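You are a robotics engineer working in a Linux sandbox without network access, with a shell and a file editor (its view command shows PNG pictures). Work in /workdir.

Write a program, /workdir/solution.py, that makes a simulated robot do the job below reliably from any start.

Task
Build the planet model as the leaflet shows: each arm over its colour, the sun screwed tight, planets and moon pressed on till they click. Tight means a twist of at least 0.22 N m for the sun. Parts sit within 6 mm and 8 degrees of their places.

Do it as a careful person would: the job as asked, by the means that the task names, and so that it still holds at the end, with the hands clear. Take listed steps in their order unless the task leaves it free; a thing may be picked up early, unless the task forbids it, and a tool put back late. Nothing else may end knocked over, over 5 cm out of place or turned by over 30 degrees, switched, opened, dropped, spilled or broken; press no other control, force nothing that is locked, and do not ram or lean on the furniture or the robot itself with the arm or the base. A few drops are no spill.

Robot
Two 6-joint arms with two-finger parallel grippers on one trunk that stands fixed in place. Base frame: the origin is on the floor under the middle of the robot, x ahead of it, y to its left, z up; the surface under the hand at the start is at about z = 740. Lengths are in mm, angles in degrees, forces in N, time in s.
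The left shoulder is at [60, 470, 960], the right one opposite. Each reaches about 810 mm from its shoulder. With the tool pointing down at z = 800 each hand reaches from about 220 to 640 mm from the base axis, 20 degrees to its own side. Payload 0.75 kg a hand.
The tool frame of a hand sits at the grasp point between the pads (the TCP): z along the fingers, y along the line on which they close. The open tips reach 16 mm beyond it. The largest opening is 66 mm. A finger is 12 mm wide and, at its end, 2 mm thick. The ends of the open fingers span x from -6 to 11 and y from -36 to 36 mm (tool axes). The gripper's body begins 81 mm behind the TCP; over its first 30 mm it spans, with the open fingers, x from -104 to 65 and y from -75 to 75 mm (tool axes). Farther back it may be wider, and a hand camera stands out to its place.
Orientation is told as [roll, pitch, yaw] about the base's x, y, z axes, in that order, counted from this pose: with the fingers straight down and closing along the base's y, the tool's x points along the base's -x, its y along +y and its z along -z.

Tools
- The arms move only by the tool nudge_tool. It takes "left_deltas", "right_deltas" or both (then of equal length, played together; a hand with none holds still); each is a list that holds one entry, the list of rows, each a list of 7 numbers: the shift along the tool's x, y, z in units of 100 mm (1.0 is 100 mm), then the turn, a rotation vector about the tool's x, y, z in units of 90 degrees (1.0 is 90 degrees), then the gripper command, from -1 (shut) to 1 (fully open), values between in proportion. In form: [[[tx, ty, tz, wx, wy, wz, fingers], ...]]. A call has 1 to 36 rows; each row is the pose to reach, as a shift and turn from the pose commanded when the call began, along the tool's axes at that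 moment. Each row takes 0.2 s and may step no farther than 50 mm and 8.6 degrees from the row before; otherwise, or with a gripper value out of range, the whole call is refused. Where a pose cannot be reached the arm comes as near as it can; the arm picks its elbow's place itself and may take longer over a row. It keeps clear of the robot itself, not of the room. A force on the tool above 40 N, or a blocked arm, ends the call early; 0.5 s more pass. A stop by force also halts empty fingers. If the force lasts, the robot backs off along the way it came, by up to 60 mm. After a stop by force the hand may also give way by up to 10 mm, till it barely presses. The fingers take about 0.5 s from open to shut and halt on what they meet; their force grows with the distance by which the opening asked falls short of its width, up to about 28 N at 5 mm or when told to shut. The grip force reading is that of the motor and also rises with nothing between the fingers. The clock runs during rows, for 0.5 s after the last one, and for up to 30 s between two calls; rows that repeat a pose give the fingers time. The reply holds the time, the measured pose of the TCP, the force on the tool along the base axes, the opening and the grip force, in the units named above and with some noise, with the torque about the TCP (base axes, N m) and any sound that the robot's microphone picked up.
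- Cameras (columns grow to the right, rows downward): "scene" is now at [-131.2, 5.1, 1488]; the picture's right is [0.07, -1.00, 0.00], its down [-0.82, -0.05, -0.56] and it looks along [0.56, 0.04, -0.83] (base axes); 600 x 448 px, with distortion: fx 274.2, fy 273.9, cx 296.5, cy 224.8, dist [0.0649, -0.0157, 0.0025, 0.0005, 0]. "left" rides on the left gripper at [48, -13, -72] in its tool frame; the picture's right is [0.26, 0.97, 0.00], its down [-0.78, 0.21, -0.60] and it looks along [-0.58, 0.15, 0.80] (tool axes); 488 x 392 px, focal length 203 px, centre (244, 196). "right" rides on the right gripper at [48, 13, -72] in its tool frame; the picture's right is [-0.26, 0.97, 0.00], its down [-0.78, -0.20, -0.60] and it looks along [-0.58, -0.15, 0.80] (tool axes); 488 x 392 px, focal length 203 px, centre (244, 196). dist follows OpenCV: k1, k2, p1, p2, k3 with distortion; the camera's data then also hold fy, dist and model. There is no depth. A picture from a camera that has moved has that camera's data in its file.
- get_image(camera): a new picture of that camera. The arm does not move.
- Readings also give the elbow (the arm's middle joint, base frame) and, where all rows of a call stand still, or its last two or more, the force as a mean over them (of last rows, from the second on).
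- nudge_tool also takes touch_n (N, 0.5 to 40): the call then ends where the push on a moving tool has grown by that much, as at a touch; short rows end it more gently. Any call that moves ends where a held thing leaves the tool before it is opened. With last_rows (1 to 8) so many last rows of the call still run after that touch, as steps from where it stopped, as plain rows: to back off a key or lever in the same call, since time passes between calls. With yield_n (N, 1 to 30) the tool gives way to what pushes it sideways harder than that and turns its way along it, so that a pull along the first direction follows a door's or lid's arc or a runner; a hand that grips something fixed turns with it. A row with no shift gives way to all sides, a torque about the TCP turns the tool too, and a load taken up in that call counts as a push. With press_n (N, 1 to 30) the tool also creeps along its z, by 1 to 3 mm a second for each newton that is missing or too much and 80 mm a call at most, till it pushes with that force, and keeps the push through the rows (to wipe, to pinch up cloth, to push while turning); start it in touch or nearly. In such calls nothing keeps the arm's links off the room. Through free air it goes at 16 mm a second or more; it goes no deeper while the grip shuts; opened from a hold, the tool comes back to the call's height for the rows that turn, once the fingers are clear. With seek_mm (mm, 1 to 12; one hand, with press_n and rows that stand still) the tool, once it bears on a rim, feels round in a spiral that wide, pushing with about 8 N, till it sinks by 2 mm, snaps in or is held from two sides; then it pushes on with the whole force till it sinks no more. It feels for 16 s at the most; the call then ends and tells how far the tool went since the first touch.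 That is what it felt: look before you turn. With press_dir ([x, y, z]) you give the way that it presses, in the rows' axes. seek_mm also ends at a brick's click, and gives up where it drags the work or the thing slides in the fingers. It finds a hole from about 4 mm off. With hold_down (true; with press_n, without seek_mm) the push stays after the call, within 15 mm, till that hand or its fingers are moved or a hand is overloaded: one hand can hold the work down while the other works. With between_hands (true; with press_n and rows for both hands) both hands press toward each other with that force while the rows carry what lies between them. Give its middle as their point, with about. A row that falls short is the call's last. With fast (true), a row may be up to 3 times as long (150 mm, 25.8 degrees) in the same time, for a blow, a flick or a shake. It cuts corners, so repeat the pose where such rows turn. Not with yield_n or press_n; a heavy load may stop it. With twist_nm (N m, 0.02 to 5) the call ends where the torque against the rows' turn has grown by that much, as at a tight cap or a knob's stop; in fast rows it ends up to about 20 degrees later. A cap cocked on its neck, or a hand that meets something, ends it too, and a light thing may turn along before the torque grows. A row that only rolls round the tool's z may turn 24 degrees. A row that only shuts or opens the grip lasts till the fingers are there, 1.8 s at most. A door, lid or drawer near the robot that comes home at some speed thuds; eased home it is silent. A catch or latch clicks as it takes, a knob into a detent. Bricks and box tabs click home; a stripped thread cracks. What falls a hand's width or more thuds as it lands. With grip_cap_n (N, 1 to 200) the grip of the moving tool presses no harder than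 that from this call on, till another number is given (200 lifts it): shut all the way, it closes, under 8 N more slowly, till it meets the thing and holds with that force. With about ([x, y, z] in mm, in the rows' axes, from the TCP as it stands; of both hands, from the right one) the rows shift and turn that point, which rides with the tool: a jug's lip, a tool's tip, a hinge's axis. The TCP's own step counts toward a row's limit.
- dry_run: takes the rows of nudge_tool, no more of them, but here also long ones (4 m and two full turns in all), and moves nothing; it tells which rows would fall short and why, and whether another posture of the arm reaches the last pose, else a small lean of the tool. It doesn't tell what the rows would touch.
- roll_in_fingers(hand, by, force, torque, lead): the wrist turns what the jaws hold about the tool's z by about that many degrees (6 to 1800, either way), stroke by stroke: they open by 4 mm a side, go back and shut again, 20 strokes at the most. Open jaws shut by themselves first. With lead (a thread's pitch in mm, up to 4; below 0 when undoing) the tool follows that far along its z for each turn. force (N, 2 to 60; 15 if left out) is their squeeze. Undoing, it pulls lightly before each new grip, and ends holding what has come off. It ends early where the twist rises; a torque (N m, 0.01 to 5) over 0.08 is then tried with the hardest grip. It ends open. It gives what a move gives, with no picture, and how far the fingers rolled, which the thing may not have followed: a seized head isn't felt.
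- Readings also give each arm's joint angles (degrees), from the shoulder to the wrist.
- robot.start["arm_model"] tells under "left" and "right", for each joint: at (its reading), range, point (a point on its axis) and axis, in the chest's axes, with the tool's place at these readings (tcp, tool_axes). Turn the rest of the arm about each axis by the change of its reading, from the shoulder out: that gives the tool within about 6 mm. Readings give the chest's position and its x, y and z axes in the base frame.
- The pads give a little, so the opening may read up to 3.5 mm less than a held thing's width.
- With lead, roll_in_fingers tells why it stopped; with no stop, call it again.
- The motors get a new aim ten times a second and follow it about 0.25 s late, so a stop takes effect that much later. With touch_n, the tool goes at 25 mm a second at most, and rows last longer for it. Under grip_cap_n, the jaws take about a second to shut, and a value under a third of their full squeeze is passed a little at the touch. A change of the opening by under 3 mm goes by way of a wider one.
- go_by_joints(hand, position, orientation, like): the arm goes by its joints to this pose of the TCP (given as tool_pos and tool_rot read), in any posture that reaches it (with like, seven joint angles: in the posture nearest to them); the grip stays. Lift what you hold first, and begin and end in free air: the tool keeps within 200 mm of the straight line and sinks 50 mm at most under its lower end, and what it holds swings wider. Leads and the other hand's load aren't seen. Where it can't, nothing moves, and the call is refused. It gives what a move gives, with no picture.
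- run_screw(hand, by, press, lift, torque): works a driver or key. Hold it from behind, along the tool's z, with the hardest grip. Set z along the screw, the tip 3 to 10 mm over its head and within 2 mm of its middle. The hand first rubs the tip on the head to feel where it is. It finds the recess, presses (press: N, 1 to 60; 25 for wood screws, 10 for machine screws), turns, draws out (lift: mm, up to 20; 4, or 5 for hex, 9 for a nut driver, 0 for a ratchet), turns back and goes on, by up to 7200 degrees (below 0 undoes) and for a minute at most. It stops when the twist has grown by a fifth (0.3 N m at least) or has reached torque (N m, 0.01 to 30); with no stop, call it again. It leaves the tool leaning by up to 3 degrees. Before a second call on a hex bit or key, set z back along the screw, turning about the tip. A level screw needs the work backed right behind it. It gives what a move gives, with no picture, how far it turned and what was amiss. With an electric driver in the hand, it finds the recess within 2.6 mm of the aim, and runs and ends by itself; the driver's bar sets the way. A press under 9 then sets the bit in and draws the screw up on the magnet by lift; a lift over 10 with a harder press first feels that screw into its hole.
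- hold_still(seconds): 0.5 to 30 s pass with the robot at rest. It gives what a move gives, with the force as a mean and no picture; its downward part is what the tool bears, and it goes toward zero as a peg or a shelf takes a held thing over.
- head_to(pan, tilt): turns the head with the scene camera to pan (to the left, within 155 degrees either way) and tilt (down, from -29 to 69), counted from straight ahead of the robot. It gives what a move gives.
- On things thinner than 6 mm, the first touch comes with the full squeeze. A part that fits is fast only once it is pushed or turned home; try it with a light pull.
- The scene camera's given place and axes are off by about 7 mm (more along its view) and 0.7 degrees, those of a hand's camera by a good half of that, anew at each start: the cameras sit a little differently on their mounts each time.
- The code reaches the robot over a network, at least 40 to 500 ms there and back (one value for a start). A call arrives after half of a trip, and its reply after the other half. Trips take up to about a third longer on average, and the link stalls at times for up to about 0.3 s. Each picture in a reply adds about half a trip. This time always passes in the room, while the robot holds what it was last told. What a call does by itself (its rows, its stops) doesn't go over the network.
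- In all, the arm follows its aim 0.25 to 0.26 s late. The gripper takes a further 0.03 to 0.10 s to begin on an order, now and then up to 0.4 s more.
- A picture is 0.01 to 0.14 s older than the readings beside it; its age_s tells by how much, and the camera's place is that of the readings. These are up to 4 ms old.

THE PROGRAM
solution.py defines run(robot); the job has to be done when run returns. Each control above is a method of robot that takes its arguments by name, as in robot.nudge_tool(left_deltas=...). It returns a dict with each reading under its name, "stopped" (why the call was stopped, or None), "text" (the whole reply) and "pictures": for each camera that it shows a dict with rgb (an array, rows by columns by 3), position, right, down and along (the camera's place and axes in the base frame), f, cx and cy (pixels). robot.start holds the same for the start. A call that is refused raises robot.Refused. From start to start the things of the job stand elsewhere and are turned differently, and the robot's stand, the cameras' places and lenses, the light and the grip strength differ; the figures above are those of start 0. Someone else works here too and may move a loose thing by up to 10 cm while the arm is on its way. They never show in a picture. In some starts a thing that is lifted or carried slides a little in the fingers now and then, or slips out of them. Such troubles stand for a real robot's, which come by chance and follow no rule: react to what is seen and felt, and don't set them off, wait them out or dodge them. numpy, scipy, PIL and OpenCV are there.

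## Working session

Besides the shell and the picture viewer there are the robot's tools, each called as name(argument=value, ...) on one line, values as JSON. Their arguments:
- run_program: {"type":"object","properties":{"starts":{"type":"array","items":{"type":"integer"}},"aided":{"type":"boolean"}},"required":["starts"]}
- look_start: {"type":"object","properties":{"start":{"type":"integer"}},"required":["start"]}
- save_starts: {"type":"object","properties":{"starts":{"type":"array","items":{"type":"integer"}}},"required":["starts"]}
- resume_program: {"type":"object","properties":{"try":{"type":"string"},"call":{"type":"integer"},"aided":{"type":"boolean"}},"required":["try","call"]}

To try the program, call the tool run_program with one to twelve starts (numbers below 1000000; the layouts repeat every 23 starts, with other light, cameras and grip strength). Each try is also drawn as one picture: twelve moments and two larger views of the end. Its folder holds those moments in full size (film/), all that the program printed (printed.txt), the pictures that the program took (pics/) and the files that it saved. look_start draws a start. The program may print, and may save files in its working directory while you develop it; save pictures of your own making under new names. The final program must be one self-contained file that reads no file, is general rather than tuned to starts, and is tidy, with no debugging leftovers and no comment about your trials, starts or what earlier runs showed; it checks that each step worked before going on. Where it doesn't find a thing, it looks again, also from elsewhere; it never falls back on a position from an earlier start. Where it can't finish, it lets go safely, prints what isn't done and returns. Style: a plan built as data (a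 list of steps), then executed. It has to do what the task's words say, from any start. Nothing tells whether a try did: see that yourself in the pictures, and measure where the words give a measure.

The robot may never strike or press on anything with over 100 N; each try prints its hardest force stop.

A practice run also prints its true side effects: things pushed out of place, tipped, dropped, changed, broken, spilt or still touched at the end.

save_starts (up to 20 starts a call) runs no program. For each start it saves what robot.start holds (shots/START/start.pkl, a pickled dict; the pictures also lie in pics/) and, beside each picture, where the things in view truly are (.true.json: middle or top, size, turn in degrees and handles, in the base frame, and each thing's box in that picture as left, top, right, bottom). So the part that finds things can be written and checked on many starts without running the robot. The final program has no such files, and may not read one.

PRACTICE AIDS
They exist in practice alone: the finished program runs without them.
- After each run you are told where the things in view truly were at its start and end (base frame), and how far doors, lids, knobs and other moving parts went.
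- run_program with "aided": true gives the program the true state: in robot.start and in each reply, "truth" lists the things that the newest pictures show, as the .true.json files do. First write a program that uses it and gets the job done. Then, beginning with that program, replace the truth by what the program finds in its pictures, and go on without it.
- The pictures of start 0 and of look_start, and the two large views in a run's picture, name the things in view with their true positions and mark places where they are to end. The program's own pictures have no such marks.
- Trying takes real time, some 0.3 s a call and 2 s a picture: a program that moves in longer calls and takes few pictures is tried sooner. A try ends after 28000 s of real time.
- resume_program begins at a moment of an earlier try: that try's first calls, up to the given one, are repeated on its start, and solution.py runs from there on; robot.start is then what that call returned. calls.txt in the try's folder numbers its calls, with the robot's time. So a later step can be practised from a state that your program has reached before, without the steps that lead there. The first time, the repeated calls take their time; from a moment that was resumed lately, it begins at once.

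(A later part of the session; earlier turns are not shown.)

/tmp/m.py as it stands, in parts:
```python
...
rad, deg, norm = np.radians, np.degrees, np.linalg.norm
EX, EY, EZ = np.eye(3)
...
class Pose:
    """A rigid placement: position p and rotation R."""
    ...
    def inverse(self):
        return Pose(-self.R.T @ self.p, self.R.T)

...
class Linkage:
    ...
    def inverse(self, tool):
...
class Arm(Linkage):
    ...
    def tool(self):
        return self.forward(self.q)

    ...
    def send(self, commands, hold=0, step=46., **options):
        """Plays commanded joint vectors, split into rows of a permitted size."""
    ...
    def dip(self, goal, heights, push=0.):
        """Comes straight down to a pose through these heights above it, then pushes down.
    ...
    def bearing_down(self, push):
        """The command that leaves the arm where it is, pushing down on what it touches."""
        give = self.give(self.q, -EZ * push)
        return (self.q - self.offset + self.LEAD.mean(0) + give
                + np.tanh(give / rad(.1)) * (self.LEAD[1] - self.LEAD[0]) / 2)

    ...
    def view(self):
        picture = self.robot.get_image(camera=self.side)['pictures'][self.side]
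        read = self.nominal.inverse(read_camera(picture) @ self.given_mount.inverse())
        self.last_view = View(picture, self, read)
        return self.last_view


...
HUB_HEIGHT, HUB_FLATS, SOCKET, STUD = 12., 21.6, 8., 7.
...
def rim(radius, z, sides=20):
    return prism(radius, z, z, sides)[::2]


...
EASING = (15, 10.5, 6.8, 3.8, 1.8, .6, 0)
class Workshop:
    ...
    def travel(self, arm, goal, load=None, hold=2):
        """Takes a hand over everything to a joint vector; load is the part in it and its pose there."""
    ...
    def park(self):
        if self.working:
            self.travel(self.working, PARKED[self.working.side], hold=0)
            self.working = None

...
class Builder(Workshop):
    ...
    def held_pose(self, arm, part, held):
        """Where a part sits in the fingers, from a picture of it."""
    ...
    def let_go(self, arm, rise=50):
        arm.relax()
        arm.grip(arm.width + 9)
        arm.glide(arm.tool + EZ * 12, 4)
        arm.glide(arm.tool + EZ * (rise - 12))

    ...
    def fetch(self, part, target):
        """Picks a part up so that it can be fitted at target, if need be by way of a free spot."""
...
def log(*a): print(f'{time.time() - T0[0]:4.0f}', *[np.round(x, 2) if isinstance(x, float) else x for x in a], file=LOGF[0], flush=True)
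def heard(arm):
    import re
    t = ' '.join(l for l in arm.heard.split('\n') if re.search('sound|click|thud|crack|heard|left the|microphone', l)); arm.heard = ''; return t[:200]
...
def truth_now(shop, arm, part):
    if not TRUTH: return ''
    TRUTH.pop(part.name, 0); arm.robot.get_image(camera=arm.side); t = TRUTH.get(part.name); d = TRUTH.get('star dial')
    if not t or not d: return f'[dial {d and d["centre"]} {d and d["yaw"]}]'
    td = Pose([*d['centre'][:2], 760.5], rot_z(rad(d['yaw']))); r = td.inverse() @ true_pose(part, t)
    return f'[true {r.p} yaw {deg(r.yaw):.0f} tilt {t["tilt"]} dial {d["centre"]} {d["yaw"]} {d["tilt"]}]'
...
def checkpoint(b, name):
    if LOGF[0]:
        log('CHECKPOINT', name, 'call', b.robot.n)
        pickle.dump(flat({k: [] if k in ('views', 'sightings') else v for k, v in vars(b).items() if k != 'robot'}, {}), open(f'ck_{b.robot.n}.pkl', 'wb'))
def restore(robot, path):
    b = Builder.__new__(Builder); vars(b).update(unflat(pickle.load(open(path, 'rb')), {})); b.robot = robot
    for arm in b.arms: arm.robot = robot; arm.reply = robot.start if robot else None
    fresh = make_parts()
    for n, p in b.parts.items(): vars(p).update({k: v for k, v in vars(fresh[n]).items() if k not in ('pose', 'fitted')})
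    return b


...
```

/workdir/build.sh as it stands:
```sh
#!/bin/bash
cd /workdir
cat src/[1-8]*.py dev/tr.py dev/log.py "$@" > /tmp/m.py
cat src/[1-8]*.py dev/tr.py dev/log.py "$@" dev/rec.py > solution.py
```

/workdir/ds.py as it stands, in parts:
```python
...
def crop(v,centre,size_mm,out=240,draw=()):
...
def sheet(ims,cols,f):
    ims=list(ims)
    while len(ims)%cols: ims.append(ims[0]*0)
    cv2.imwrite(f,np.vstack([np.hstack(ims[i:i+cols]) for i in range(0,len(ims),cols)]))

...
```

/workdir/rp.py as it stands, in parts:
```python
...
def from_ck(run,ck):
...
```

```bash
cd /workdir; cat src/70_shop.py
```

```text
# ----------------------------------------------------------- the work place

PARKED = {'left': rad([10, -25, 115, 0, 85, 0]), 'right': rad([-10, -25, 115, 0, 85, 0])}
SURVEY = ((660, 70), (660, 260), (660, 450), (480, 480), (480, 280), (300, 480), (300, 280), (320, 60))
DECK = (box((0, 183), (-800, 800), (838,)), box((0, 168), (350, 800), (1000,)), box((0, 168), (-800, -350), (1000,)))
GOOD_FIT = .45
EASING = (15, 10.5, 6.8, 3.8, 1.8, .6, 0)


class Workshop:
    """What is known of the table, and the moves and looks that keep it so."""

    def __init__(self, robot):
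        self.robot = robot
        self.arms = [Arm(robot, side) for side in SHOULDER]
        self.parts = make_parts()
        self.dial = None
        self.ground = Floor()
        self.clutter = self.ground.height + 125
        self.pegs = np.zeros((0, 4))
        self.views, self.sightings, self.dial_places = [], [], []
        self.working = None

    # ---- moving

    def room(self, without=None):
        floor = self.ground.under(self.clutter)
        floor.lay(self.dial(rim(102, 0, 40)))
        for block in DECK:
            floor.lay(block)
        balls = [self.pegs] + [part.placed_balls() for part in self.parts.values()
                               if part.pose and part is not without]
        if without is not self.dial:
            balls.append(self.dial.carry(beads(EZ * 10, EZ * (STUD_TOP - 5), 5.8)))
        return Room(floor, np.vstack(balls + [[[0, 0, 0, 1]]]))

    def travel(self, arm, goal, load=None, hold=2):
        """Takes a hand over everything to a joint vector; load is the part in it and its pose there."""
        if self.working not in (None, arm):
            self.park()
        self.working = arm
        if arm.lost:
            arm.resume()
        part, balls = (load[0], load[0].placed_balls(load[1])) if load else (None, None)
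        legs = self.room(part).route(arm, arm.q, goal, max(arm.opening, arm.width), balls)
        arm.follow(legs, hold=hold, step=30 if load else 44)

    def park(self):
        if self.working:
            self.travel(self.working, PARKED[self.working.side], hold=0)
            self.working = None

    # ---- looking

    def vantages(self, arm, at, distances, leans, swings=(0,), rolls=(0,)):
        """Free joint vectors from which the hand's camera looks at a point."""
        room, toward = self.room(), bearing(at - arm.base.p)
        turns = [leaning(toward + swing, lean) @ rot_z(roll)
                 for lean in rad(leans) for swing in rad(swings) for roll in rad(rolls)]
        qs = [arm.reach(Pose(at - R @ [20, 0, distance], R), WRIST_REACH) for distance in distances for R in turns]
        return [q for q in qs if q is not None and room.clearance(arm, q, FULL_OPENING) > 25]

    def look(self, arm, q):
        if arm.opening < FULL_OPENING:
            arm.opening = FULL_OPENING
        self.travel(arm, q)
        return arm.view()

    def find_dial(self):
        """Finds the dial with the head's camera, and the big things about it."""
        for pan, tilt in ((0, 48), (15, 56), (-15, 56), (0, 64)):
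            self.robot.head_to(pan=pan, tilt=tilt)
            scene = View(self.robot.get_image(camera='scene')['pictures']['scene'])
            dial, match = spot_dial(scene, [500, 0], 260, rad(np.arange(0, 360, 8)))
            if match > .55:
                self.dial, _ = fit_dial(scene, dial, True)
                return scene
        raise Trouble('the star dial is not to be seen')

    def sight_dial(self, arm, count, distances):
        """Looks at the dial from very different postures, as sightings for the calibration."""
        options = self.vantages(arm, self.dial.p, distances, (0, 12, 25, 40, 55), (-50, -25, 0, 25, 50),
                                range(-150, 151, 50))
        chosen = [min(options, key=lambda q: norm((q - arm.q) * JOINT_SCALE))]
        while len(chosen) < count:
            chosen.append(max(options, key=lambda q: min(norm((q - c) * [1, 1, 1, .6, 1, .5]) for c in chosen)))
        for q in sorted(chosen, key=lambda q: q[5]):
            view = self.look(arm, q)
            self.views.append(view)
            dial, _ = spot_dial(view, self.dial.p, 130, self.dial.yaw + rad(np.arange(-12, 13, 4)))
            dial, count = fit_dial(view, dial, False)
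            if count > 100:
                self.sightings.append((view, view.pose.inverse() @ dial, len(self.dial_places) - 1))

    def recalibrate(self):
        self.dial_places, gaps = calibrate(self.arms, self.sightings, self.dial_places)
        self.dial = self.dial_places[-1]
        for view in self.views:
            view.locate()
        log('calibrated', len(gaps), gaps.std(0) * [.4, .4, .4, .15, .15, .15], self.dial.p, deg(self.dial.yaw))

    def sweep(self, arm):
        """Looks over the arm's half of the table."""
        for x, y in SURVEY:
            at = np.array([x, y if arm.side == 'left' else -y, TABLE + 10])
            options = (q for lean in range(0, 61, 12) for q in self.vantages(arm, at, (160, 220, 280), (lean,)))
            q = next(options, None)
            if q is not None:
                self.views.append(self.look(arm, q))

    def identify(self, wanted, views, area=WORK_AREA):
        """Finds these parts in some views; where two would share a place, the better fit has it."""
        for part in wanted:
            part.pose = None
        for batch in ([p for p in wanted if p.kind == 'arm'], [p for p in wanted if p.kind != 'arm']):
            known = [p.placed_balls()[p.balls[:, 2] < 8] for p in self.parts.values() if p.pose]
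            taken = np.vstack([[[*self.dial.p, 98]]] + known)
            fits = [(*examine(part, guess, views, self.ground), part)
                    for part in batch for guess in guesses(part, views, area, taken)]
            for pose, merit, part in sorted(fits, key=lambda fit: -fit[1]):
                if merit > .35 and not part.pose and all(
                        norm(pose.p - other.pose.p) > .8 * (part.radius + other.radius)
                        for other in self.parts.values() if other.pose):
                    part.pose = pose
                    log('found', part.name, pose.p, deg([pose.yaw, pose.tilt]), round(merit, 2), truth_gap(self, part))

    def survey(self):
        for arm in self.arms:
            arm.follow([PARKED[arm.side]])
        scene = self.find_dial()
        self.clutter = np.maximum(self.clutter, clutter_heights(scene, self.ground, self.dial))
        self.dial_places, seen = [self.dial], self.dial
        for arm in self.arms:
            self.sight_dial(arm, 9, (160, 220, 280))
            self.sweep(arm)
        self.recalibrate()
        scene.pose = self.dial @ seen.inverse() @ scene.pose
        boards = find_boards(self.views)
        self.ground = board_ground(boards)
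        self.pegs = np.vstack([pose.carry(pegs) for pose, (_, pegs) in zip(boards, BOARDS)])
        self.identify(list(self.parts.values()), self.views)
        self.clutter = clutter_heights(scene, self.ground, self.dial)
        for part in self.parts.values():
            self.trim_clutter(part)

    def trim_clutter(self, part):
        """What the head's camera took for clutter close to a part is the part itself."""
        if part.pose:
            grid = self.ground.grid[..., :2]
            away = np.min([norm(grid - ball[:2], axis=2) - ball[3] for ball in part.placed_balls()[::3]], 0)
            self.clutter = np.minimum(self.clutter, TABLE + np.maximum(away - 28, 0) ** 1.3)

    def search(self, part):
        """Looks for a part that is not where it was: round that place first, then everywhere."""
        last = part.pose.p if part.pose else None
        if last is not None:
            arm, views = min(self.arms, key=lambda arm: norm(arm.base.p - last)), []
            for spot in [np.zeros(3), *rim(85, 0, 5)]:
                at = np.array([*(last + spot)[:2], TABLE + 10])
                options = (q for lean in range(0, 61, 12) for q in self.vantages(arm, at, (160, 220, 280), (lean,)))
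                views += [self.look(arm, q) for q in islice(options, 1)]
            self.identify([part], views, (last[0] - 220, last[0] + 220, last[1] - 220, last[1] + 220))
        if not part.pose:
            self.views = []
            for arm in self.arms:
                self.sweep(arm)
            self.identify([part], self.views)
        if not part.pose:
            raise Trouble(f'the {part.name} is not to be found')
        self.trim_clutter(part)

    def side_view(self, arm, part, tool):
        """A view of a part from above and beside the tool pose that is to grip it."""
        room, options = self.room(), []
        points = part.pose(np.vstack([part.balls[part.balls[:, 2] < 8, :3], rim(part.radius + 8, 0, 8)]))
        for shift in np.vstack([rim(55, 65, 8), rim(35, 85, 8), [[0, 0, 60]]]):
            q, preview = arm.reach(tool + shift), copy(arm.last_view)
            if q is not None and room.clearance(arm, q, FULL_OPENING) > 12:
                preview.pose = (tool + shift) @ arm.mount
                rays = unit(np.array([preview.pose.p, (tool @ arm.mount).p + EZ * 25]) - part.pose.p)
                options.append((-preview.shows(points).mean() ** 2 * (.1 + norm(rays[0] - rays[1])), q))
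        return [self.look(arm, cheapest(options)[1])] if options else []
```

```bash
cd /workdir; cat src/80_build.py; cat dev/t_a.py dev/t_sun2.py dev/t_stud.py dev/log.py dev/tr.py dev/rec.py rp.py
```

```text
# ------------------------------------------------------- handling the parts

class Builder(Workshop):
    """The steps of the job."""

    def plan(self, part, targets, for_fitting):
        room = self.room(part)
        plans = []
        for tight in (False, True):
            plan = plan_transfer(self.arms, room, part, targets, for_fitting, tight)
            plans.append((plan[0] + 4 * tight, *plan[1:]))
            if plan[0] < 9:
                break
        return cheapest(plans)

    def reach_down(self, arm, goal, tolerance):
        """Dips to a free pose again and again, each time aiming off by what was amiss."""
        aim = goal
        for gain in (1, .7, .5, .4, .4, .4, .4):
            miss = arm.dip(aim, EASING)
            miss = (arm.tool.p - goal.p) @ leaning(bearing(np.cross(goal.R[:, 1], EZ)), 0)
            log('   dip', miss)
            if np.all(abs(miss) < tolerance):
                break
            aim = aim - gain * (arm.tool.p - goal.p)

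    def pick(self, part, targets, for_fitting):
        """Looks at a part from close by and takes it; returns the arm, the part's pose in it and the target.

        Returns nothing if there is no hold that serves one of the targets.
        """
        for _ in range(5):
            if not part.pose:
                self.search(part)
            cost, *plan = self.plan(part, targets, for_fitting)
            if cost > (14 if for_fitting else 99):
                return None
            (arm, hold, target), before = plan, part.pose
            log('plan', part.name, arm.side, round(cost, 1), deg(arm.inverse(before @ hold.tool)).round(), deg(arm.inverse(target @ hold.tool)).round(), 'lean', round(deg(np.arccos(-hold.tool.R[2, 2]))))
            views = self.side_view(arm, part, before @ hold.tool)
            pose, merit = examine(part, before, views, self.ground, 1)
            if merit > .3 and norm(pose.p - before.p) < 9:
                arm.opening = hold.opening
                above = arm.inverse(before @ hold.tool + EZ * 25)
                self.travel(arm, arm.inverse(before @ hold.tool + EZ * 60), hold=0)
                arm.follow([above], hold=2, step=15)
                pose, merit = examine(part, pose, views + [arm.view()], self.ground, 1.5)
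            log('  seen', pose.p - before.p, deg([pose.yaw, pose.tilt]), round(merit, 2), truth_gap(self, part, pose))
            if merit < GOOD_FIT:
                self.search(part)
                continue
            part.pose = pose
            if norm(pose.p - before.p) > 8 or norm(turn_vector(pose.R @ before.R.T)) > .25:
                continue
            self.reach_down(arm, pose @ hold.tool, (2, .6, 1.5) if part.kind == 'planet' else (1.5, 1.5, 1.5))
            held = arm.tool.inverse() @ pose
            arm.grip(0)
            log('  grip', arm.width, held.p)
            if -4.5 < arm.width - hold.width < 2:
                held.p[1] = 0
                arm.glide(arm.tool + EZ * 14, 4)
                arm.glide(arm.tool + EZ * 36, hold=2)
                return arm, self.held_pose(arm, part, held), target
            arm.grip(hold.opening)
            arm.glide(arm.tool + EZ * 50)
        raise Trouble(f'the {part.name} could not be picked up')

    def held_pose(self, arm, part, held):
        """Where a part sits in the fingers, from a picture of it."""
        view = arm.view()
        if arm.width < 2 * part.radius - 6:
            raise Trouble(f'the {part.name} slipped out of the fingers')
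        turning = [.4, 2, .4] if part.kind in ('arm', 'ring', 'collar') else [3, 3, 0]
        seen, merit = refit(part, held, [view.riding(view.tool)], [2, .3, 1.2] + turning, (4, 3, 2, 1.2))
        log('  held', seen.p - held.p, deg(turn_vector(seen.R @ held.R.T)), round(merit, 2))
        keep(view, part, seen, held)
        return seen if merit > .3 and part.kind == 'arm' else held

    def let_go(self, arm, rise=50):
        arm.relax()
        arm.grip(arm.width + 9)
        arm.glide(arm.tool + EZ * 12, 4)
        arm.glide(arm.tool + EZ * (rise - 12))

    # ---- making room

    def free_spots(self, part, arm, keep_out, count=5):
        """Some (cost, pose) on the bare table where a part can be put down and picked up again."""
        room = self.room(part)
        tilts = [0] if part.pose.tilt < .3 else [0, part.pose.tilt]
        yaws = rad(np.arange(0, 360, 30)) if part.kind == 'arm' else rad([-25, 0, 25])
        spots = []
        for p in table_grid(270, 520, -520, 521, 25).reshape(-1, 3):
            reach = norm((p - arm.base.p)[:2])
            for tilt, yaw in product(tilts if 360 < reach < 570 else [], yaws):
                if not tilt and yaw and part.kind != 'arm':
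                    continue
                pose = Pose(p + EZ * (part.radius if tilt else part.foot),
                            rot_z(yaw + bearing(p - arm.base.p)) @ rot_y(-tilt))
                balls = part.placed_balls(pose)
                about = (balls[::2, None, :3] + rim(part.radius + 16, 0, 8)).reshape(-1, 3)
                if room.floor(about).max() == TABLE and about[:, 0].min() > 240 and not keep_out(balls + [0, 0, 0, 12]):
                    gap = room.ball_gaps(balls)[1]
                    if gap > 22:
                        spots.append((60 / gap + abs(reach - 480) / 60 + norm(p - part.pose.p) / 250 + 6 * bool(tilt), pose))
        spots.sort(key=lambda spot: spot[0])
        kinds = {}
        for cost, pose in spots:
            key = (round(deg(wrap(pose.yaw - bearing(pose.p - arm.base.p))) / 5), pose.tilt > 0)
            kinds.setdefault(key, []).append((cost, pose))
        return [spot for same in kinds.values() for spot in same[:1 if part.kind == 'arm' else count:2]]

    def set_aside(self, part, keep_out):
        """Puts a part down on a free spot within easy reach."""
        spots = {arm: self.free_spots(part, arm, keep_out) for arm in self.arms}
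        picked = self.pick(part, spots.get, False)
        if not picked:
            raise Trouble(f'the {part.name} is out of reach')
        arm, held, target = picked
        goal = target @ held.inverse()
        self.travel(arm, arm.inverse(goal + EZ * 50), (part, held), hold=0)
        arm.glide(goal + EZ * 14)
        miss = arm.dip(goal - EZ, (15, 10, 6, 4, 2.5, 1, 0), 2)
        log('  down', miss, arm.force)
        part.pose = arm.tool @ held
        self.let_go(arm)

    def in_the_way(self, balls, start, end):
        """Whether balls lie in the dial's way from start to end, or where the model will stand."""
        path = np.linspace(start[:2], end[:2], 20)
        model = [(*end[:2], 120)] + [(*end[:2] + r * rot_z(self.dial.yaw + k * np.pi / 3)[:2, 0], 35)
                                     for k, name in enumerate(ARROWS)
                                     for r in np.linspace(60, self.parts[name + ' arm'].pins[-1][0], 4)]
        discs = np.vstack([np.c_[path, np.full(20, 112)], model])
        return (cdist(balls[:, :2], discs[:, :2]) - balls[:, 3:] - discs[:, 2]).min() < 0

    def keep_out(self, balls):
        return self.in_the_way(balls, self.dial.p, self.site)

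    def choose_site(self):
        """The place in reach of both hands from above to which the dial slides with least ado."""
        floor, options = self.ground.under(self.clutter), []
        for site in table_grid(325, 380, -60, 61, 10, self.dial.p[2]).reshape(-1, 3):
            left, right = (norm((site - arm.base.p)[:2]) for arm in self.arms)
            swept = np.linspace(self.dial.p, site, 20)[2:, None] + rim(108, 0, 40)
            blocking = sum(self.in_the_way(part.placed_balls(), self.dial.p, site)
                           for part in self.parts.values() if part.pose)
            options.append((blocking + 20 * (floor(swept) > TABLE).mean() + max(left - 560, 0) / 20
                            + max(right - 550, 0) / 10 + norm(site - self.dial.p) / 500, site))
        self.site = cheapest(options)[1]
        log('site', self.site, cheapest(options)[0])

    def clear_the_way(self):
        self.choose_site()
        for _ in range(8):
            blocking = [p for p in self.parts.values() if p.pose and self.keep_out(p.placed_balls())]
            if not blocking:
                return
            self.set_aside(min(blocking, key=lambda part: part.pose.p[0]), self.keep_out)

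    def check_dial(self, view):
        """Brings the dial's pose up to date from a view of it; tells whether that was clear."""
        dial, count = fit_dial(view, self.dial, True)
        if count < 30:
            dial, _ = spot_dial(view, self.dial.p, 130, self.dial.yaw + rad(np.arange(-40, 41, 5)))
            dial, count = fit_dial(view, dial, True)
        log('  dial', count, dial.p - self.dial.p, deg(wrap(dial.yaw - self.dial.yaw)).round(2))
        if count >= 30:
            change = dial @ self.dial.inverse()
            for part in self.parts.values():
                if part.fitted:
                    part.pose = change @ part.pose
            self.dial = dial
        return count >= 30

    def slide_dial(self):
        """Draws the dial by its post to the site."""
        for _ in range(5):
            way = self.site - self.dial.p
            if norm(way) < 12:
                break
            room, options = self.room(self.dial), []
            for arm, flat, lean, height in product(self.arms, rad(np.arange(30, 360, 60)), rad(np.arange(0, 66, 7.5)), (35, 55)):
                hold = hold_at(EZ * height, flat, lean, 12, 10, 26, 0).tool
                costs = [effort(arm, room, self.dial @ hold + way * s, 36, (0, 40, 80)) for s in np.linspace(0, 1, 11)]
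                count = int(np.cumprod(np.array(costs) < 12).sum())
                if count > 1:
                    options.append((np.mean(costs[:count]) + lean - 3 * count, arm, hold, (count - 1) / 10))
            if not options:
                raise Trouble('the dial is out of reach')
            _, arm, hold, share = cheapest(options)
            log('slide', arm.side, share, deg(arm.inverse(self.dial @ hold)).round(), deg(arm.inverse(self.dial @ hold + way * share)).round())
            before = self.dial.p
            self.check_dial(self.look(arm, arm.inverse(self.dial @ hold + EZ * 85)))
            if norm(self.dial.p - before) > 10:
                continue
            arm.opening = 36
            arm.glide(self.dial @ hold + EZ * 15)
            self.reach_down(arm, self.dial @ hold, (3, 1.5, 5))
            arm.grip(0)
            start = arm.tool
            if 6 < arm.width < 13:
                arm.glide(start + way * share, 9, force=9 * unit(way))
            self.dial = self.dial + (arm.tool.p - start.p) * [1, 1, 0]
            log('  slid', arm.width, arm.tool.p - start.p - way * share, arm.force)
            arm.relax()
            arm.grip(36)
            arm.glide(arm.tool + EZ * 85, hold=2)
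            self.check_dial(arm.view())
        self.dial_places.append(self.dial)
        for arm in sorted(self.arms, key=lambda arm: arm is not self.working):
            self.sight_dial(arm, 7, (135, 180))
        self.recalibrate()

    # ---- fitting

    def fetch(self, part, target):
        """Picks a part up so that it can be fitted at target, if need be by way of a free spot."""
        for _ in range(4):
            picked = self.pick(part, lambda arm: [(0, target)], True)
            if picked:
                return picked
            self.set_aside(part, self.keep_out)
        raise Trouble(f'no hold serves to fit the {part.name}')

    def feel_in(self, arm, seat, entry, probe, doubt, catch, push=3.):
        """Pecks until the held part slips on: seat is the tool's pose when it is home.

        A part that misses stops entry above its seat; one that goes on sinks by probe more.
        """
        grid = table_grid(-5, 5.1, -5, 5.1, .25, 0)
        belief = np.exp(-(norm(grid, axis=2) / doubt) ** 2 / 2)
        low = seat + EZ * (entry - probe)
        fix = -arm.dip(seat + EZ * (entry + 4), EASING) * [1, 1, 0]
        log('   free', -fix)
        heights = [probe + 12, probe + 7, probe + 4, *np.arange(probe + 2, 0, -1.2), 0]
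        for _ in range(25):
            aim = grid.reshape(-1, 3)[cv2.GaussianBlur(belief, (0, 0), 3.5).argmax()]
            miss = arm.dip(low + aim + fix, heights, push) + aim + fix
            log('   peck', aim[:2], miss, arm.force, heard(arm))
            if miss[2] < probe - 3.5:
                return (aim + fix) * [1, 1, 0]
            fix += .5 * (aim - miss) * [1, 1, 0]
            belief *= 1 - .8 * np.exp(-(norm((grid - miss)[..., :2], axis=2) / catch) ** 4)
        raise Trouble('the part does not go on')

    def thread_on(self, name, level, colour=None):
        """Slides an arm or the collar down the post, to its level in the stack."""
        part, turned = self.parts[name], ARROWS.index(colour) * np.pi / 3 if colour else 0
        place = Pose(EZ * (FLANGE_TOP + HUB_HEIGHT * level), rot_z(turned))
        arm, held, target = self.fetch(part, self.dial @ place)
        place = self.dial.inverse() @ target
        entry = POST_TOP - place.p[2]
        self.travel(arm, arm.inverse(self.dial @ place @ held.inverse() + EZ * (entry + 40)), (part, held))
        held = self.held_pose(arm, part, held)
        self.check_dial(arm.last_view)
        seat = self.dial @ place @ held.inverse()
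        probe = min(entry, 9)
        self.feel_in(arm, seat, entry, probe, 1.2, .8)
        seat = seat + (arm.tool.p - seat.p) * [1, 1, 0]
        arm.glide(seat - EZ, 5, force=-EZ * 4, hold=1)
        log('  seat', arm.tool.p - seat.p, arm.force, heard(arm), truth_now(self, arm, part))
        part.pose, part.fitted = self.dial @ place, True
        self.let_go(arm, entry + 45)
        log('  after', truth_now(self, arm, part))


def run(robot):
    b = Builder(robot)
    b.survey(); b.clear_the_way(); b.slide_dial(); checkpoint(b, 'slid')
    for k, c in enumerate(('yellow', 'orange', 'red', 'blue', 'green', 'grey')): b.thread_on(c + ' arm', k, c); checkpoint(b, c)
    b.thread_on('brass collar', 6)
    b.park(); checkpoint(b, 'collar')


def run(robot):
    b = restore(robot, '/workdir/runs/019_start25/ck_20.pkl')
    arm, sun = b.arms[1], b.parts['sun']
    robot.head_to(pan=150, tilt=-20); robot.get_image(camera='scene'); arm.view()
    def state(tag):
        r = arm.reply; d = TRUTH.get('star dial'); s = TRUTH.pop('sun', None)
        log(tag, arm.tool.p - b.dial.p, round(deg(arm.q[5])), deg(arm.command + arm.offset - arm.q), arm.width, arm.force, r['right_torque'][2], d and (d['centre'], d['yaw']), s and (s['centre'][2], s['yaw'], s['tilt']), heard(arm), r['stopped'] or '')
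    def roll(to, pace=20, hold=1, **o):
        a = arm.command.copy(); e = a.copy(); e[5] = rad(to); n = int(abs(to - deg(a[5])) / pace) + 1
        rows = [[0, 0, 0, 0, 0, float((to - deg(a[5])) * k / n / 90), 2 * arm.opening / 66 - 1] for k in [*range(1, n + 1)] + [n] * hold]
        arm.command = e; arm.reply = robot.nudge_tool(right_deltas=[rows], **o); arm.heard += arm.reply['text']
        if arm.reply['stopped']: arm.command[5] = arm.q[5] - arm.offset[5]
        return arm.reply['stopped']
    state('start')
    goal = Pose(b.dial.p + EZ * (94 + sun.foot + 4.5 + 9.3), arm.tool.R); fix = np.zeros(3)
    def regrip(to):
        nonlocal fix
        arm.relax(); arm.grip(62)
        q = arm.inverse(goal); q[5] = rad(to); g = Pose(goal.p, leaning(arm.forward(q).yaw + np.pi, 0))
        arm.follow([arm.inverse(g + EZ * 15)])
        for _ in range(3):
            miss = arm.dip(g + fix, EASING); fix -= .5 * miss + .5 * fix; log('      dip', miss + (g + fix).p - g.p if 0 else arm.tool.p - g.p)
            if abs((arm.tool.p - g.p)[2]) < 3.5 and norm((arm.tool.p - g.p)[:2]) < 2: break
        arm.grip(0); state('shut')
    for k in range(14):
        arm.send([arm.bearing_down(6)])
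        stop = roll(120, 7 if k > 5 else 15, twist_nm=.12); state(f'  {k}')
        if stop: break
        regrip(-120); goal = goal - EZ * .66
    checkpoint(b, 'seated')
    arm.command = arm.q - arm.offset
    arm.send([], hold=2); state('hold')
    regrip(-30); arm.send([arm.bearing_down(10)]); state('firm')
    for to in range(-28, 50, 2):
        roll(to, hold=1); state('  t')
    arm.relax(); arm.grip(60); state('open'); arm.glide(arm.tool + EZ * 60, hold=2); arm.view(); state('end')


def run(robot):
    b = restore(robot, '/workdir/runs/022_start25/ck_83.pkl')
    for a in b.arms: a.lost = True
    sun = b.parts['sun']; sun.pose, sun.fitted = b.dial + EZ * (93.5 + sun.foot), True
    arm = b.working
    arm.resume(); arm.follow([arm.inverse(arm.tool + EZ * 15)], hold=2)
    b.check_dial(b.look(arm, b.vantages(arm, b.dial.p, (220, 260), (25, 35))[0]))
    checkpoint(b, 'sun')
    for arm in b.arms[::-1]:
        for name in ARROWS:
            part = b.parts[name + ' arm']
            for x, h in part.pins:
                top = part.pose([x, 0, h])
                qs = b.vantages(arm, top, (40, 55), (0, 20, 40), (-40, 0, 40), (-120, -60, 0, 60, 120))
                if not qs: continue
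                first = min(qs, key=lambda q: norm((q - arm.q) * JOINT_SCALE))
                eye = lambda q: unit((arm.forward(q) @ arm.mount).p - top)
                for q in (first, min(qs, key=lambda q: eye(q) @ eye(first))):
                    b.look(arm, q); log('stud', arm.side, name, x, robot.n)
    b.park(); checkpoint(b, 'end')


import pickle, time
np.set_printoptions(precision=1, suppress=True, linewidth=250)
TRUTH = {}; T0 = [time.time()]; LOGF = [None]
def log(*a): print(f'{time.time() - T0[0]:4.0f}', *[np.round(x, 2) if isinstance(x, float) else x for x in a], file=LOGF[0], flush=True)
def heard(arm):
    import re
    t = ' '.join(l for l in arm.heard.split('\n') if re.search('sound|click|thud|crack|heard|left the|microphone', l)); arm.heard = ''; return t[:200]
def keep(*a): pass
def truth_gap(shop, part, pose=None):
    pose = pose or part.pose; t = TRUTH.get(part.name); d = TRUTH.get('star dial')
    if not t or not d: return ''
    tp = true_pose(part, t); td = Pose([*d['centre'][:2], 760.5], rot_z(rad(d['yaw'])))
    e = (pose.p - shop.dial.p) - (tp.p - td.p)
    return f'[err {e} tilt {t["tilt"]}]'
def truth_now(shop, arm, part):
    if not TRUTH: return ''
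    TRUTH.pop(part.name, 0); arm.robot.get_image(camera=arm.side); t = TRUTH.get(part.name); d = TRUTH.get('star dial')
    if not t or not d: return f'[dial {d and d["centre"]} {d and d["yaw"]}]'
    td = Pose([*d['centre'][:2], 760.5], rot_z(rad(d['yaw']))); r = td.inverse() @ true_pose(part, t)
    return f'[true {r.p} yaw {deg(r.yaw):.0f} tilt {t["tilt"]} dial {d["centre"]} {d["yaw"]} {d["tilt"]}]'
def flat(o, seen):
    if isinstance(o, (Pose, Part, Floor, View, Linkage)):
        if id(o) not in seen:
            seen[id(o)] = 0
            d = {k: flat(v, seen) for k, v in vars(o).items() if k not in ('robot', 'reply', 'free', 'grid')}
            return ('OBJ', type(o).__name__, id(o), d)
        return ('REF', id(o))
    if isinstance(o, (list, tuple)): return type(o)(flat(x, seen) for x in o)
    if isinstance(o, dict): return {k: flat(v, seen) for k, v in o.items()}
    return o
def unflat(o, seen):
    if isinstance(o, tuple) and len(o) and isinstance(o[0], str) and o[0] == 'REF': return seen[o[1]]
    if isinstance(o, tuple) and len(o) and isinstance(o[0], str) and o[0] == 'OBJ':
        c = globals()[o[1]]; x = seen[o[2]] = Floor() if c is Floor else c.__new__(c)
        vars(x).update({k: unflat(v, seen) for k, v in o[3].items()}); return x
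    if isinstance(o, (list, tuple)): return type(o)(unflat(x, seen) for x in o)
    if isinstance(o, dict): return {k: unflat(v, seen) for k, v in o.items()}
    return o
def checkpoint(b, name):
    if LOGF[0]:
        log('CHECKPOINT', name, 'call', b.robot.n)
        pickle.dump(flat({k: [] if k in ('views', 'sightings') else v for k, v in vars(b).items() if k != 'robot'}, {}), open(f'ck_{b.robot.n}.pkl', 'wb'))
def restore(robot, path):
    b = Builder.__new__(Builder); vars(b).update(unflat(pickle.load(open(path, 'rb')), {})); b.robot = robot
    for arm in b.arms: arm.robot = robot; arm.reply = robot.start if robot else None
    fresh = make_parts()
    for n, p in b.parts.items(): vars(p).update({k: v for k, v in vars(fresh[n]).items() if k not in ('pose', 'fitted')})
    return b

def true_pose(part, t):
    c = np.array(t['centre'], float); yaw = rad(t['yaw']); lo, hi = t['foot_top_z']
    if part.kind == 'arm':
        d = rot_z(yaw)[:, 0]; return Pose([*(c - (t['size'][0] / 2 - 11) * d)[:2], lo], rot_z(yaw))
    if part.kind in ('collar', 'ring'): return Pose([*c[:2], lo], rot_z(yaw))
    return Pose(c + EZ * (part.foot - t['size'][2] / 2) * np.cos(rad(t['tilt'])), rot_z(yaw))


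def _pack(r):
    r = dict(r)
    if r.get('pictures'):
        r['pictures'] = {k: dict(v, rgb=cv2.imencode('.png', np.asarray(v['rgb']))[1].tobytes()) for k, v in r['pictures'].items()}
    return r
class Recorder:
    def __init__(s, robot):
        s.robot = robot; s.start = robot.start; s.Refused = robot.Refused; s.f = open('rec.pkl', 'wb'); s.n = 0; s.last = robot.start
        pickle.dump(('start', {}, _pack(robot.start)), s.f); s.t = {}
    def __getattr__(s, name):
        def call(**kw):
            t = time.time()
            try: r = getattr(s.robot, name)(**kw)
            except s.Refused as e:
                pickle.dump((name, kw, str(e)), s.f); raise
            TRUTH.update({t['name']: t for t in r.get('truth') or []}); s.n += 1; s.last = r; s.t[name] = s.t.get(name, 0) + time.time() - t
            pickle.dump((name, kw, _pack(r)), s.f); s.f.flush()
            return r
        return call
_run = run
def run(robot):
    r = Recorder(robot); t = T0[0] = time.time(); LOGF[0] = open('log.txt', 'w')
    try: _run(r)
    except Exception as e:
        import traceback; traceback.print_exc(file=LOGF[0]); print('EXC', repr(e))
    finally: log('real', round(time.time() - t), {k: round(v) for k, v in r.t.items()}, 'calls', r.n)
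# replays a run through the current code, collecting what keep() is given
from ds import *
import io,contextlib
def replay_run(run,stop=None,quiet=True):
    kept=[];m.keep=lambda *a:kept.append(a)
    R=Replay(run,stop)
    class W:
        start=R.start;Refused=R.Refused
        def __getattr__(s,n):
            def call(**kw):
                r=getattr(R,n)(**kw);m.TRUTH.update({t['name']:t for t in r.get('truth') or []});return r
            return call
    with contextlib.redirect_stdout(io.StringIO()) if quiet else contextlib.nullcontext():
        try: m.run(W())
        except (End,Trouble) as e: print('ended',repr(e),R.n)
    return kept
def drawn(v,part,poses,scale=1):
    im=v.raw[...,::-1].copy();im=cv2.resize(im,None,fx=scale,fy=scale,interpolation=cv2.INTER_CUBIC)
    for pose,c in zip(poses,((255,255,0),(255,0,255))):
        o=outline(v,part,pose)
        for u in v.project(pose(o[0])) if len(o[0]) else []: cv2.circle(im,tuple((((u+.5)*scale-.5)*8).astype(int).tolist()),7,c,-1,cv2.LINE_AA,3)
    return im
def from_ck(run,ck):
    "builder restored at a checkpoint, and the later calls' views"
    b=restore(None,glob.glob(f'/workdir/runs/{run}*/ck_{ck}.pkl')[0]);L=load(run);V={};arms={a.side:a for a in b.arms};T={}
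    for i,(n,kw,r) in enumerate(L):
        if isinstance(r,str): continue
        T={**T,**things(r)}
        if n!='get_image':
            for a in b.arms: a.reply=r
        elif kw['camera']!='scene' and i>ck:
            a=arms[kw['camera']];pic=r['pictures'][a.side];V[i]=View(pic,a,a.nominal.inverse(read_camera(pic)@a.given_mount.inverse()));V[i].T=T
    return b,V,L
```

```bash
cd /workdir; cat ds.py; cat runs/023_start25/log.txt; ls runs/023_start25; cat tl.py
```

```text
# cached calibrated datasets
import sys,time,pickle,os;sys.path[:0]=['/tmp','dev'];import m;from m import *;from replay import *
np.set_printoptions(precision=2,suppress=True,linewidth=200)
RUNS=['012_start3','012_start10','012_start18','014_start24','014_start29','014_start34','014_start42']
def data(run):
    L=load(run)
    class Rb: start=L[0][2]
    arms={s:Arm(Rb,s) for s in('left','right')};T={};V=[]
    for n,kw,r in L[1:]:
        if isinstance(r,str): continue
        for k,t in things(r).items(): T.setdefault(k,t)
        if n=='nudge_tool':
            for a in arms.values(): a.reply=r
        for c,pic in r['pictures'].items():
            if c=='scene': scene=View(pic)
            else: a=arms[c];V.append(View(pic,a,a.nominal.inverse(read_camera(pic)@a.given_mount.inverse())))
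    t=T['star dial'];dial=Pose([*t['centre'][:2],760.5],rot_z(rad(t['yaw'])));f=f'/workdir/v/cal_{run}.pkl'
    if not os.path.exists(f):
        S=[]
        for v in V[:34]:
            d,sc=spot_dial(v,dial.p,70,dial.yaw+rad([-12,-8,-4,0,4,8,12]));d,k=fit_dial(v,d,False)
            if k>100:S.append((v,v.pose.inverse()@d,0))
        (d,),g=calibrate(list(arms.values()),S,[dial])
        pickle.dump(([(a.offset,a.mount.p,a.mount.R,a.base.p,a.base.R) for a in arms.values()],d.p,d.R),open(f,'wb'))
    A,p,R=pickle.load(open(f,'rb'));d=Pose(p,R)
    for a,(o,mp,mR,bp,bR) in zip(arms.values(),A): a.offset=o;a.mount=Pose(mp,mR);a.base=Pose(bp,bR)
    for v in V:v.locate()
    return scene,V,d,T,arms,d.p-dial.p
def crop(v,centre,size_mm,out=240,draw=()):
    "view re-aimed at a point, with world z up"
    z=unit(centre-v.pose.p);x=unit(np.cross(z,EZ));y=np.cross(z,x)
    g=(np.mgrid[:out,:out][::-1].transpose(1,2,0)/out-.5)*size_mm
    im=v.colours(v.project(centre+g[...,:1]*x+g[...,1:]*y),cv2.INTER_CUBIC).clip(0,255).astype('u1')[...,::-1].copy()
    D=norm(centre-v.pose.p)
    for pts in draw:
        r=pts-v.pose.p;uv=(np.c_[r@x,r@y]/(r@z)[:,None]*D/size_mm+.5)*out
        cv2.polylines(im,[(cv2.convexHull(uv.astype('f4'))*16).astype('i4')],True,(255,255,0),1,cv2.LINE_AA,4)
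    return im
def sheet(ims,cols,f):
    ims=list(ims)
    while len(ims)%cols: ims.append(ims[0]*0)
    cv2.imwrite(f,np.vstack([np.hstack(ims[i:i+cols]) for i in range(0,len(ims),cols)]))

def shown(v,part,pose,size=None,out=200,label=''):
    c=pose(np.array([0,0,6.]) if part.kind in('arm','collar') else np.zeros(3));size=size or part.radius*2+25
    im=crop(v,c,size,out);z=unit(c-v.pose.p);x=unit(np.cross(z,EZ));y=np.cross(z,x);D=norm(c-v.pose.p)
    o=outline(v,part,pose)
    if len(o[0]):
        r=pose(o[0])-v.pose.p;uv=(np.c_[r@x,r@y]/(r@z)[:,None]*D/size+.5)*out
        for u in uv: cv2.circle(im,tuple((u*8).astype(int).tolist()),6,(255,255,0),-1,cv2.LINE_AA,3)
    cv2.putText(im,label,(2,12),0,.4,(255,255,255),1,cv2.LINE_AA);return im
   4   dial 99 [-0.3 -1.4  0. ] -0.35
   4 CHECKPOINT sun call 4
   7 stud right green 66 6
  11 stud right green 66 8
  13 stud right yellow 160 10
  19 stud right yellow 160 13
  21 stud right red 106 15
  25 stud right red 106 17
  27 stud right grey 50 19
  30 stud right grey 50 21
  32 stud right orange 130 23
  36 stud right orange 130 25
  39 stud right blue 85 27
  43 stud right blue 85 29
  45 stud right blue 111 31
  50 stud right blue 111 34
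  57 stud left green 66 38
  59 stud left green 66 40
  61 stud left yellow 160 42
  64 stud left yellow 160 44
  67 stud left red 106 46
  71 stud left red 106 48
  73 stud left grey 50 50
  79 stud left grey 50 53
  81 stud left orange 130 55
  86 stud left orange 130 58
  89 stud left blue 85 60
  95 stud left blue 85 63
  96 stud left blue 111 65
 101 stud left blue 111 68
 105 CHECKPOINT end call 70
 105 real 105 {'go_by_joints': 1, 'nudge_tool': 79, 'get_image': 23} calls 70
calls.txt
ck_4.pkl
ck_70.pkl
film
film.png
log.txt
pics
printed.txt
rec.pkl
solution.py
# timeline of true moves in a run
import sys;sys.path[:0]=['/tmp','dev'];from replay import *
L=load(sys.argv[1]);last={};names=sys.argv[2:]
for i,(n,kw,r) in enumerate(L):
    if isinstance(r,str): continue
    for k,t in things(r).items():
        if names and not any(x in k for x in names): continue
        c=np.array(t['centre'])
        if k in last and (np.linalg.norm(c-last[k][1])>3 or abs(t['tilt']-last[k][2])>6): print(last[k][0],'->',i,r.get("clock"),k,last[k][1],c,'yaw',t['yaw'],'tilt',t['tilt'])
        last[k]=(i,c,t['tilt'])
    if 'thud' in r['text'] or 'click' in r['text'] or 'crack' in r['text']: print(i,[l for l in r['text'].split('\n') if 'thud' in l or 'click' in l or 'crack' in l])
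```

View /workdir/start0/pics/000_scene.png

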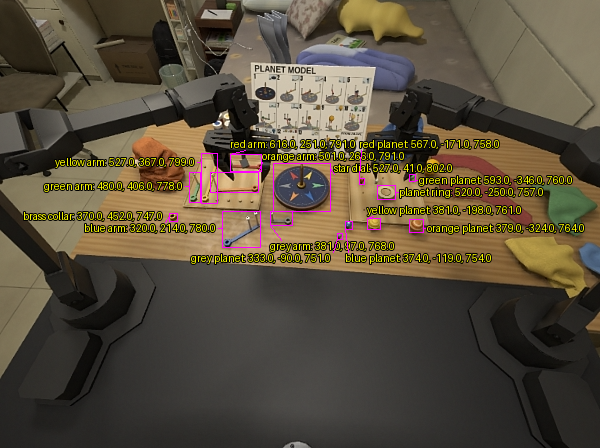

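```bash
cd /workdir; ./build.sh dev/t_stud.py; cat > t18.py <<'E'
from rp import *
b,V,L=from_ck('023_start25',4)
ims=[]
for line in open('runs/023_start25/log.txt'):
    w=line.split()
    if w[1]!='stud': continue
    part=b.parts[w[3]+' arm'];h=dict(part.pins)[int(w[4])];top=part.pose([int(w[4]),0,h]);v=V[int(w[5])]
    im=crop(v,top-EZ*5,36,220,[top+rim(2,0),top+rim(5,-7)])
    cv2.putText(im,f'{w[2][0]} {w[3]} {norm(v.pose.p-top):.0f}',(2,12),0,.45,(255,255,255),1,cv2.LINE_AA);ims.append(im)
sheet(ims,7,'v/a.png')
sheet([V[i].raw[...,::-1] for i in (6,10,19,29)],2,'v/b.png')
E
python3 t18.py
```

```text
(no output)
```

View /workdir/v/a.png

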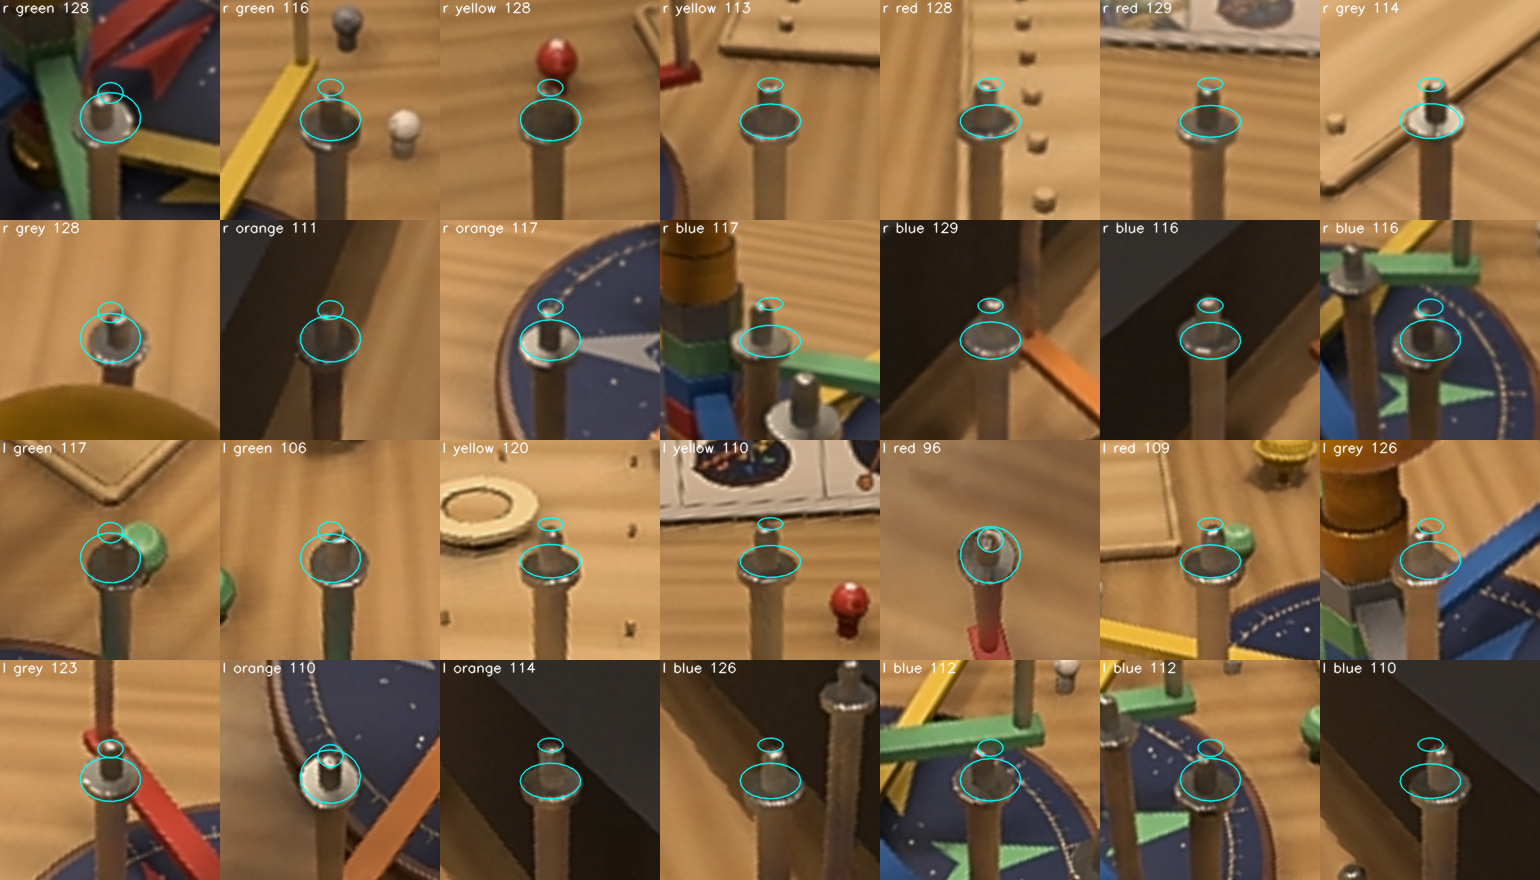

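View /workdir/v/b.png

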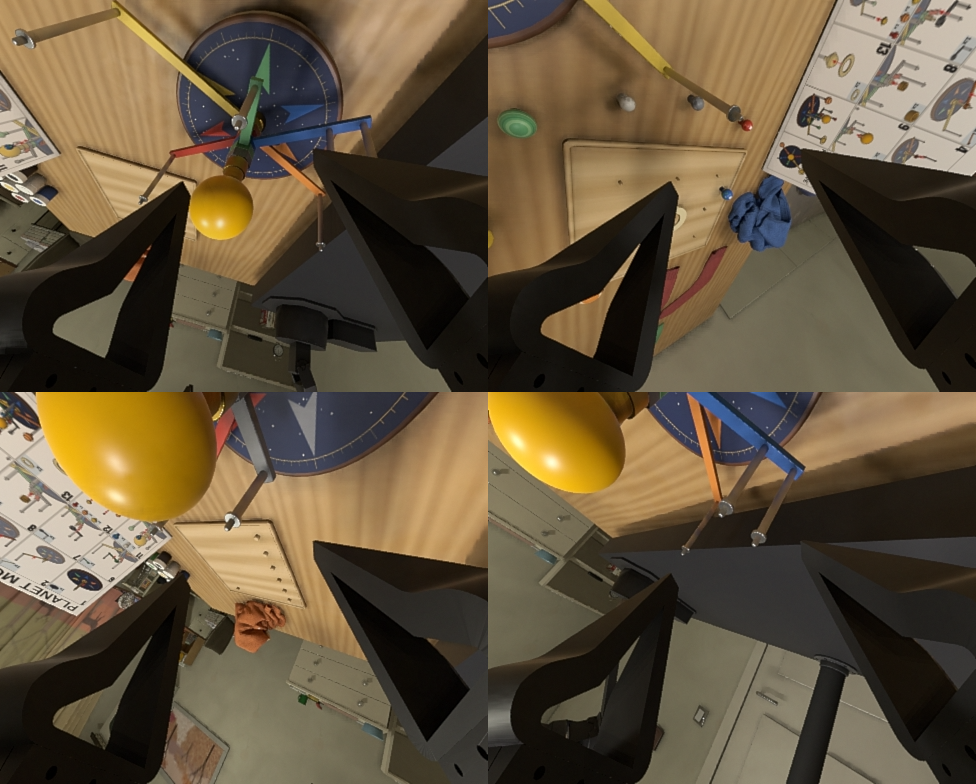

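```bash
cd /workdir; cat > dev/t_pl.py <<'E'


def run(robot):
    b = restore(robot, '/workdir/runs/023_start25/ck_70.pkl')
    for name, colour, pin, offs in (('green planet', 'green', 0, (5, 3.5, 2.5, 1.5, 0)), ('grey planet', 'grey', 0, (0,)), ('yellow planet', 'yellow', 0, (-4, -2.5, -1.5, 0))):
        part, carrier = b.parts[name], b.parts[colour + ' arm']
        x, h = carrier.pins[pin]
        place = Pose([x, 0, h - STUD + part.foot])
        arm, held, target = b.fetch(part, carrier.pose @ place)
        place = carrier.pose.inverse() @ target
        b.travel(arm, arm.inverse(carrier.pose @ place @ held.inverse() + EZ * 35), (part, held))
        held = b.held_pose(arm, part, held)
        seat = carrier.pose @ place @ held.inverse()
        checkpoint(b, name)
        fix = -arm.dip(seat + EZ * 12, EASING); log('free', -fix, arm.force)
        fix -= arm.dip(seat + EZ * 12 + fix, EASING) + fix; log('free', arm.tool.p - seat.p, arm.force)
        for o in offs:
            arm.dip(seat + fix + seat.R[:, 1] * o, [19, 14, 11, 9, 7.8, 6.6, 5.4, 4.2, 3, 1.8, .6, 0], 3)
            log('peck', o, arm.tool.p - seat.p, arm.force, arm.width, heard(arm), truth_now(b, arm, part))
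        for f in range(4, 31, 2):
            arm.send([arm.bearing_down(f)], hold=1)
            t = heard(arm)
            log(' push', f, arm.tool.p - seat.p, arm.force, t, truth_now(b, arm, part))
            if 'click' in t:
                log(arm.reply['text']); break
        part.pose, part.fitted = carrier.pose @ place, True
        b.let_go(arm, 50); arm.view()
        log('after', truth_now(b, arm, part))
    b.park(); checkpoint(b, 'end')
E
./build.sh dev/t_pl.py; wc -l runs/023_start25/calls.txt; tail -2 runs/023_start25/calls.txt
```

```text
549 runs/023_start25/calls.txt
548 1094.1 s nudge_tool
549 1095.4 s nudge_tool
```

resume_program(try="023_start25", call=549, aided=true)

```text
start 25: the program ran to its end; ended at 1249 s after 121 calls; force stops 1, the hardest at 40 N; side effects: none; picture: runs/024_start25/film.png
truly, at the start (base frame, mm): star dial middle [567.0, 46.0, 802.0], turned -88.0 degrees; yellow arm middle [513.0, 370.0, 799.0], turned 0.0 degrees; orange arm middle [314.0, -14.0, 785.0], turned -68.0 degrees; red arm middle [501.0, 233.0, 791.0], turned -36.0 degrees; blue arm middle [352.0, 307.0, 780.0], turned -130.0 degrees; green arm middle [466.0, 410.0, 778.0], turned 0.0 degrees; grey arm middle [611.0, 290.0, 774.0], turned -121.0 degrees; planet ring middle [517.0, -266.0, 757.0], turned -91.0 degrees; brass collar middle [416.0, 474.0, 747.0], turned 147.0 degrees; yellow planet middle [320.0, -222.0, 761.0], turned 102.0 degrees; orange planet middle [403.0, -340.0, 770.0], turned 99.0 degrees; red planet middle [609.0, -100.0, 752.0], turned -154.0 degrees; blue planet middle [617.0, -224.0, 760.0], turned 2.0 degrees; white moon middle [444.0, -96.0, 750.0], turned -16.0 degrees; green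 planet middle [436.0, -58.0, 754.0], turned 89.0 degrees; grey planet middle [517.0, -83.0, 751.0], turned 109.0 degrees
truly, at the end (base frame, mm): planet ring middle [517.0, -266.0, 757.0], turned -91.0 degrees; yellow planet middle [290.0, -223.0, 755.0], turned 135.0 degrees; orange planet middle [403.0, -340.0, 770.0], turned 99.0 degrees; red planet middle [609.0, -100.0, 752.0], turned -154.0 degrees; blue planet middle [617.0, -224.0, 760.0], turned 2.0 degrees; parts board middle [517.0, -266.0, 749.0], turned -91.0 degrees; orange t-shirt middle [577.0, 565.0, 777.0]; parts board middle [517.0, 311.0, 746.0], turned -89.0 degrees
EXC Trouble('the right arm stopped early (stopped in row 7 (right hand): the force on the tool passed its limit at 40 N (the readings are from after the stop); the commanded pose is now the measured one)')
```

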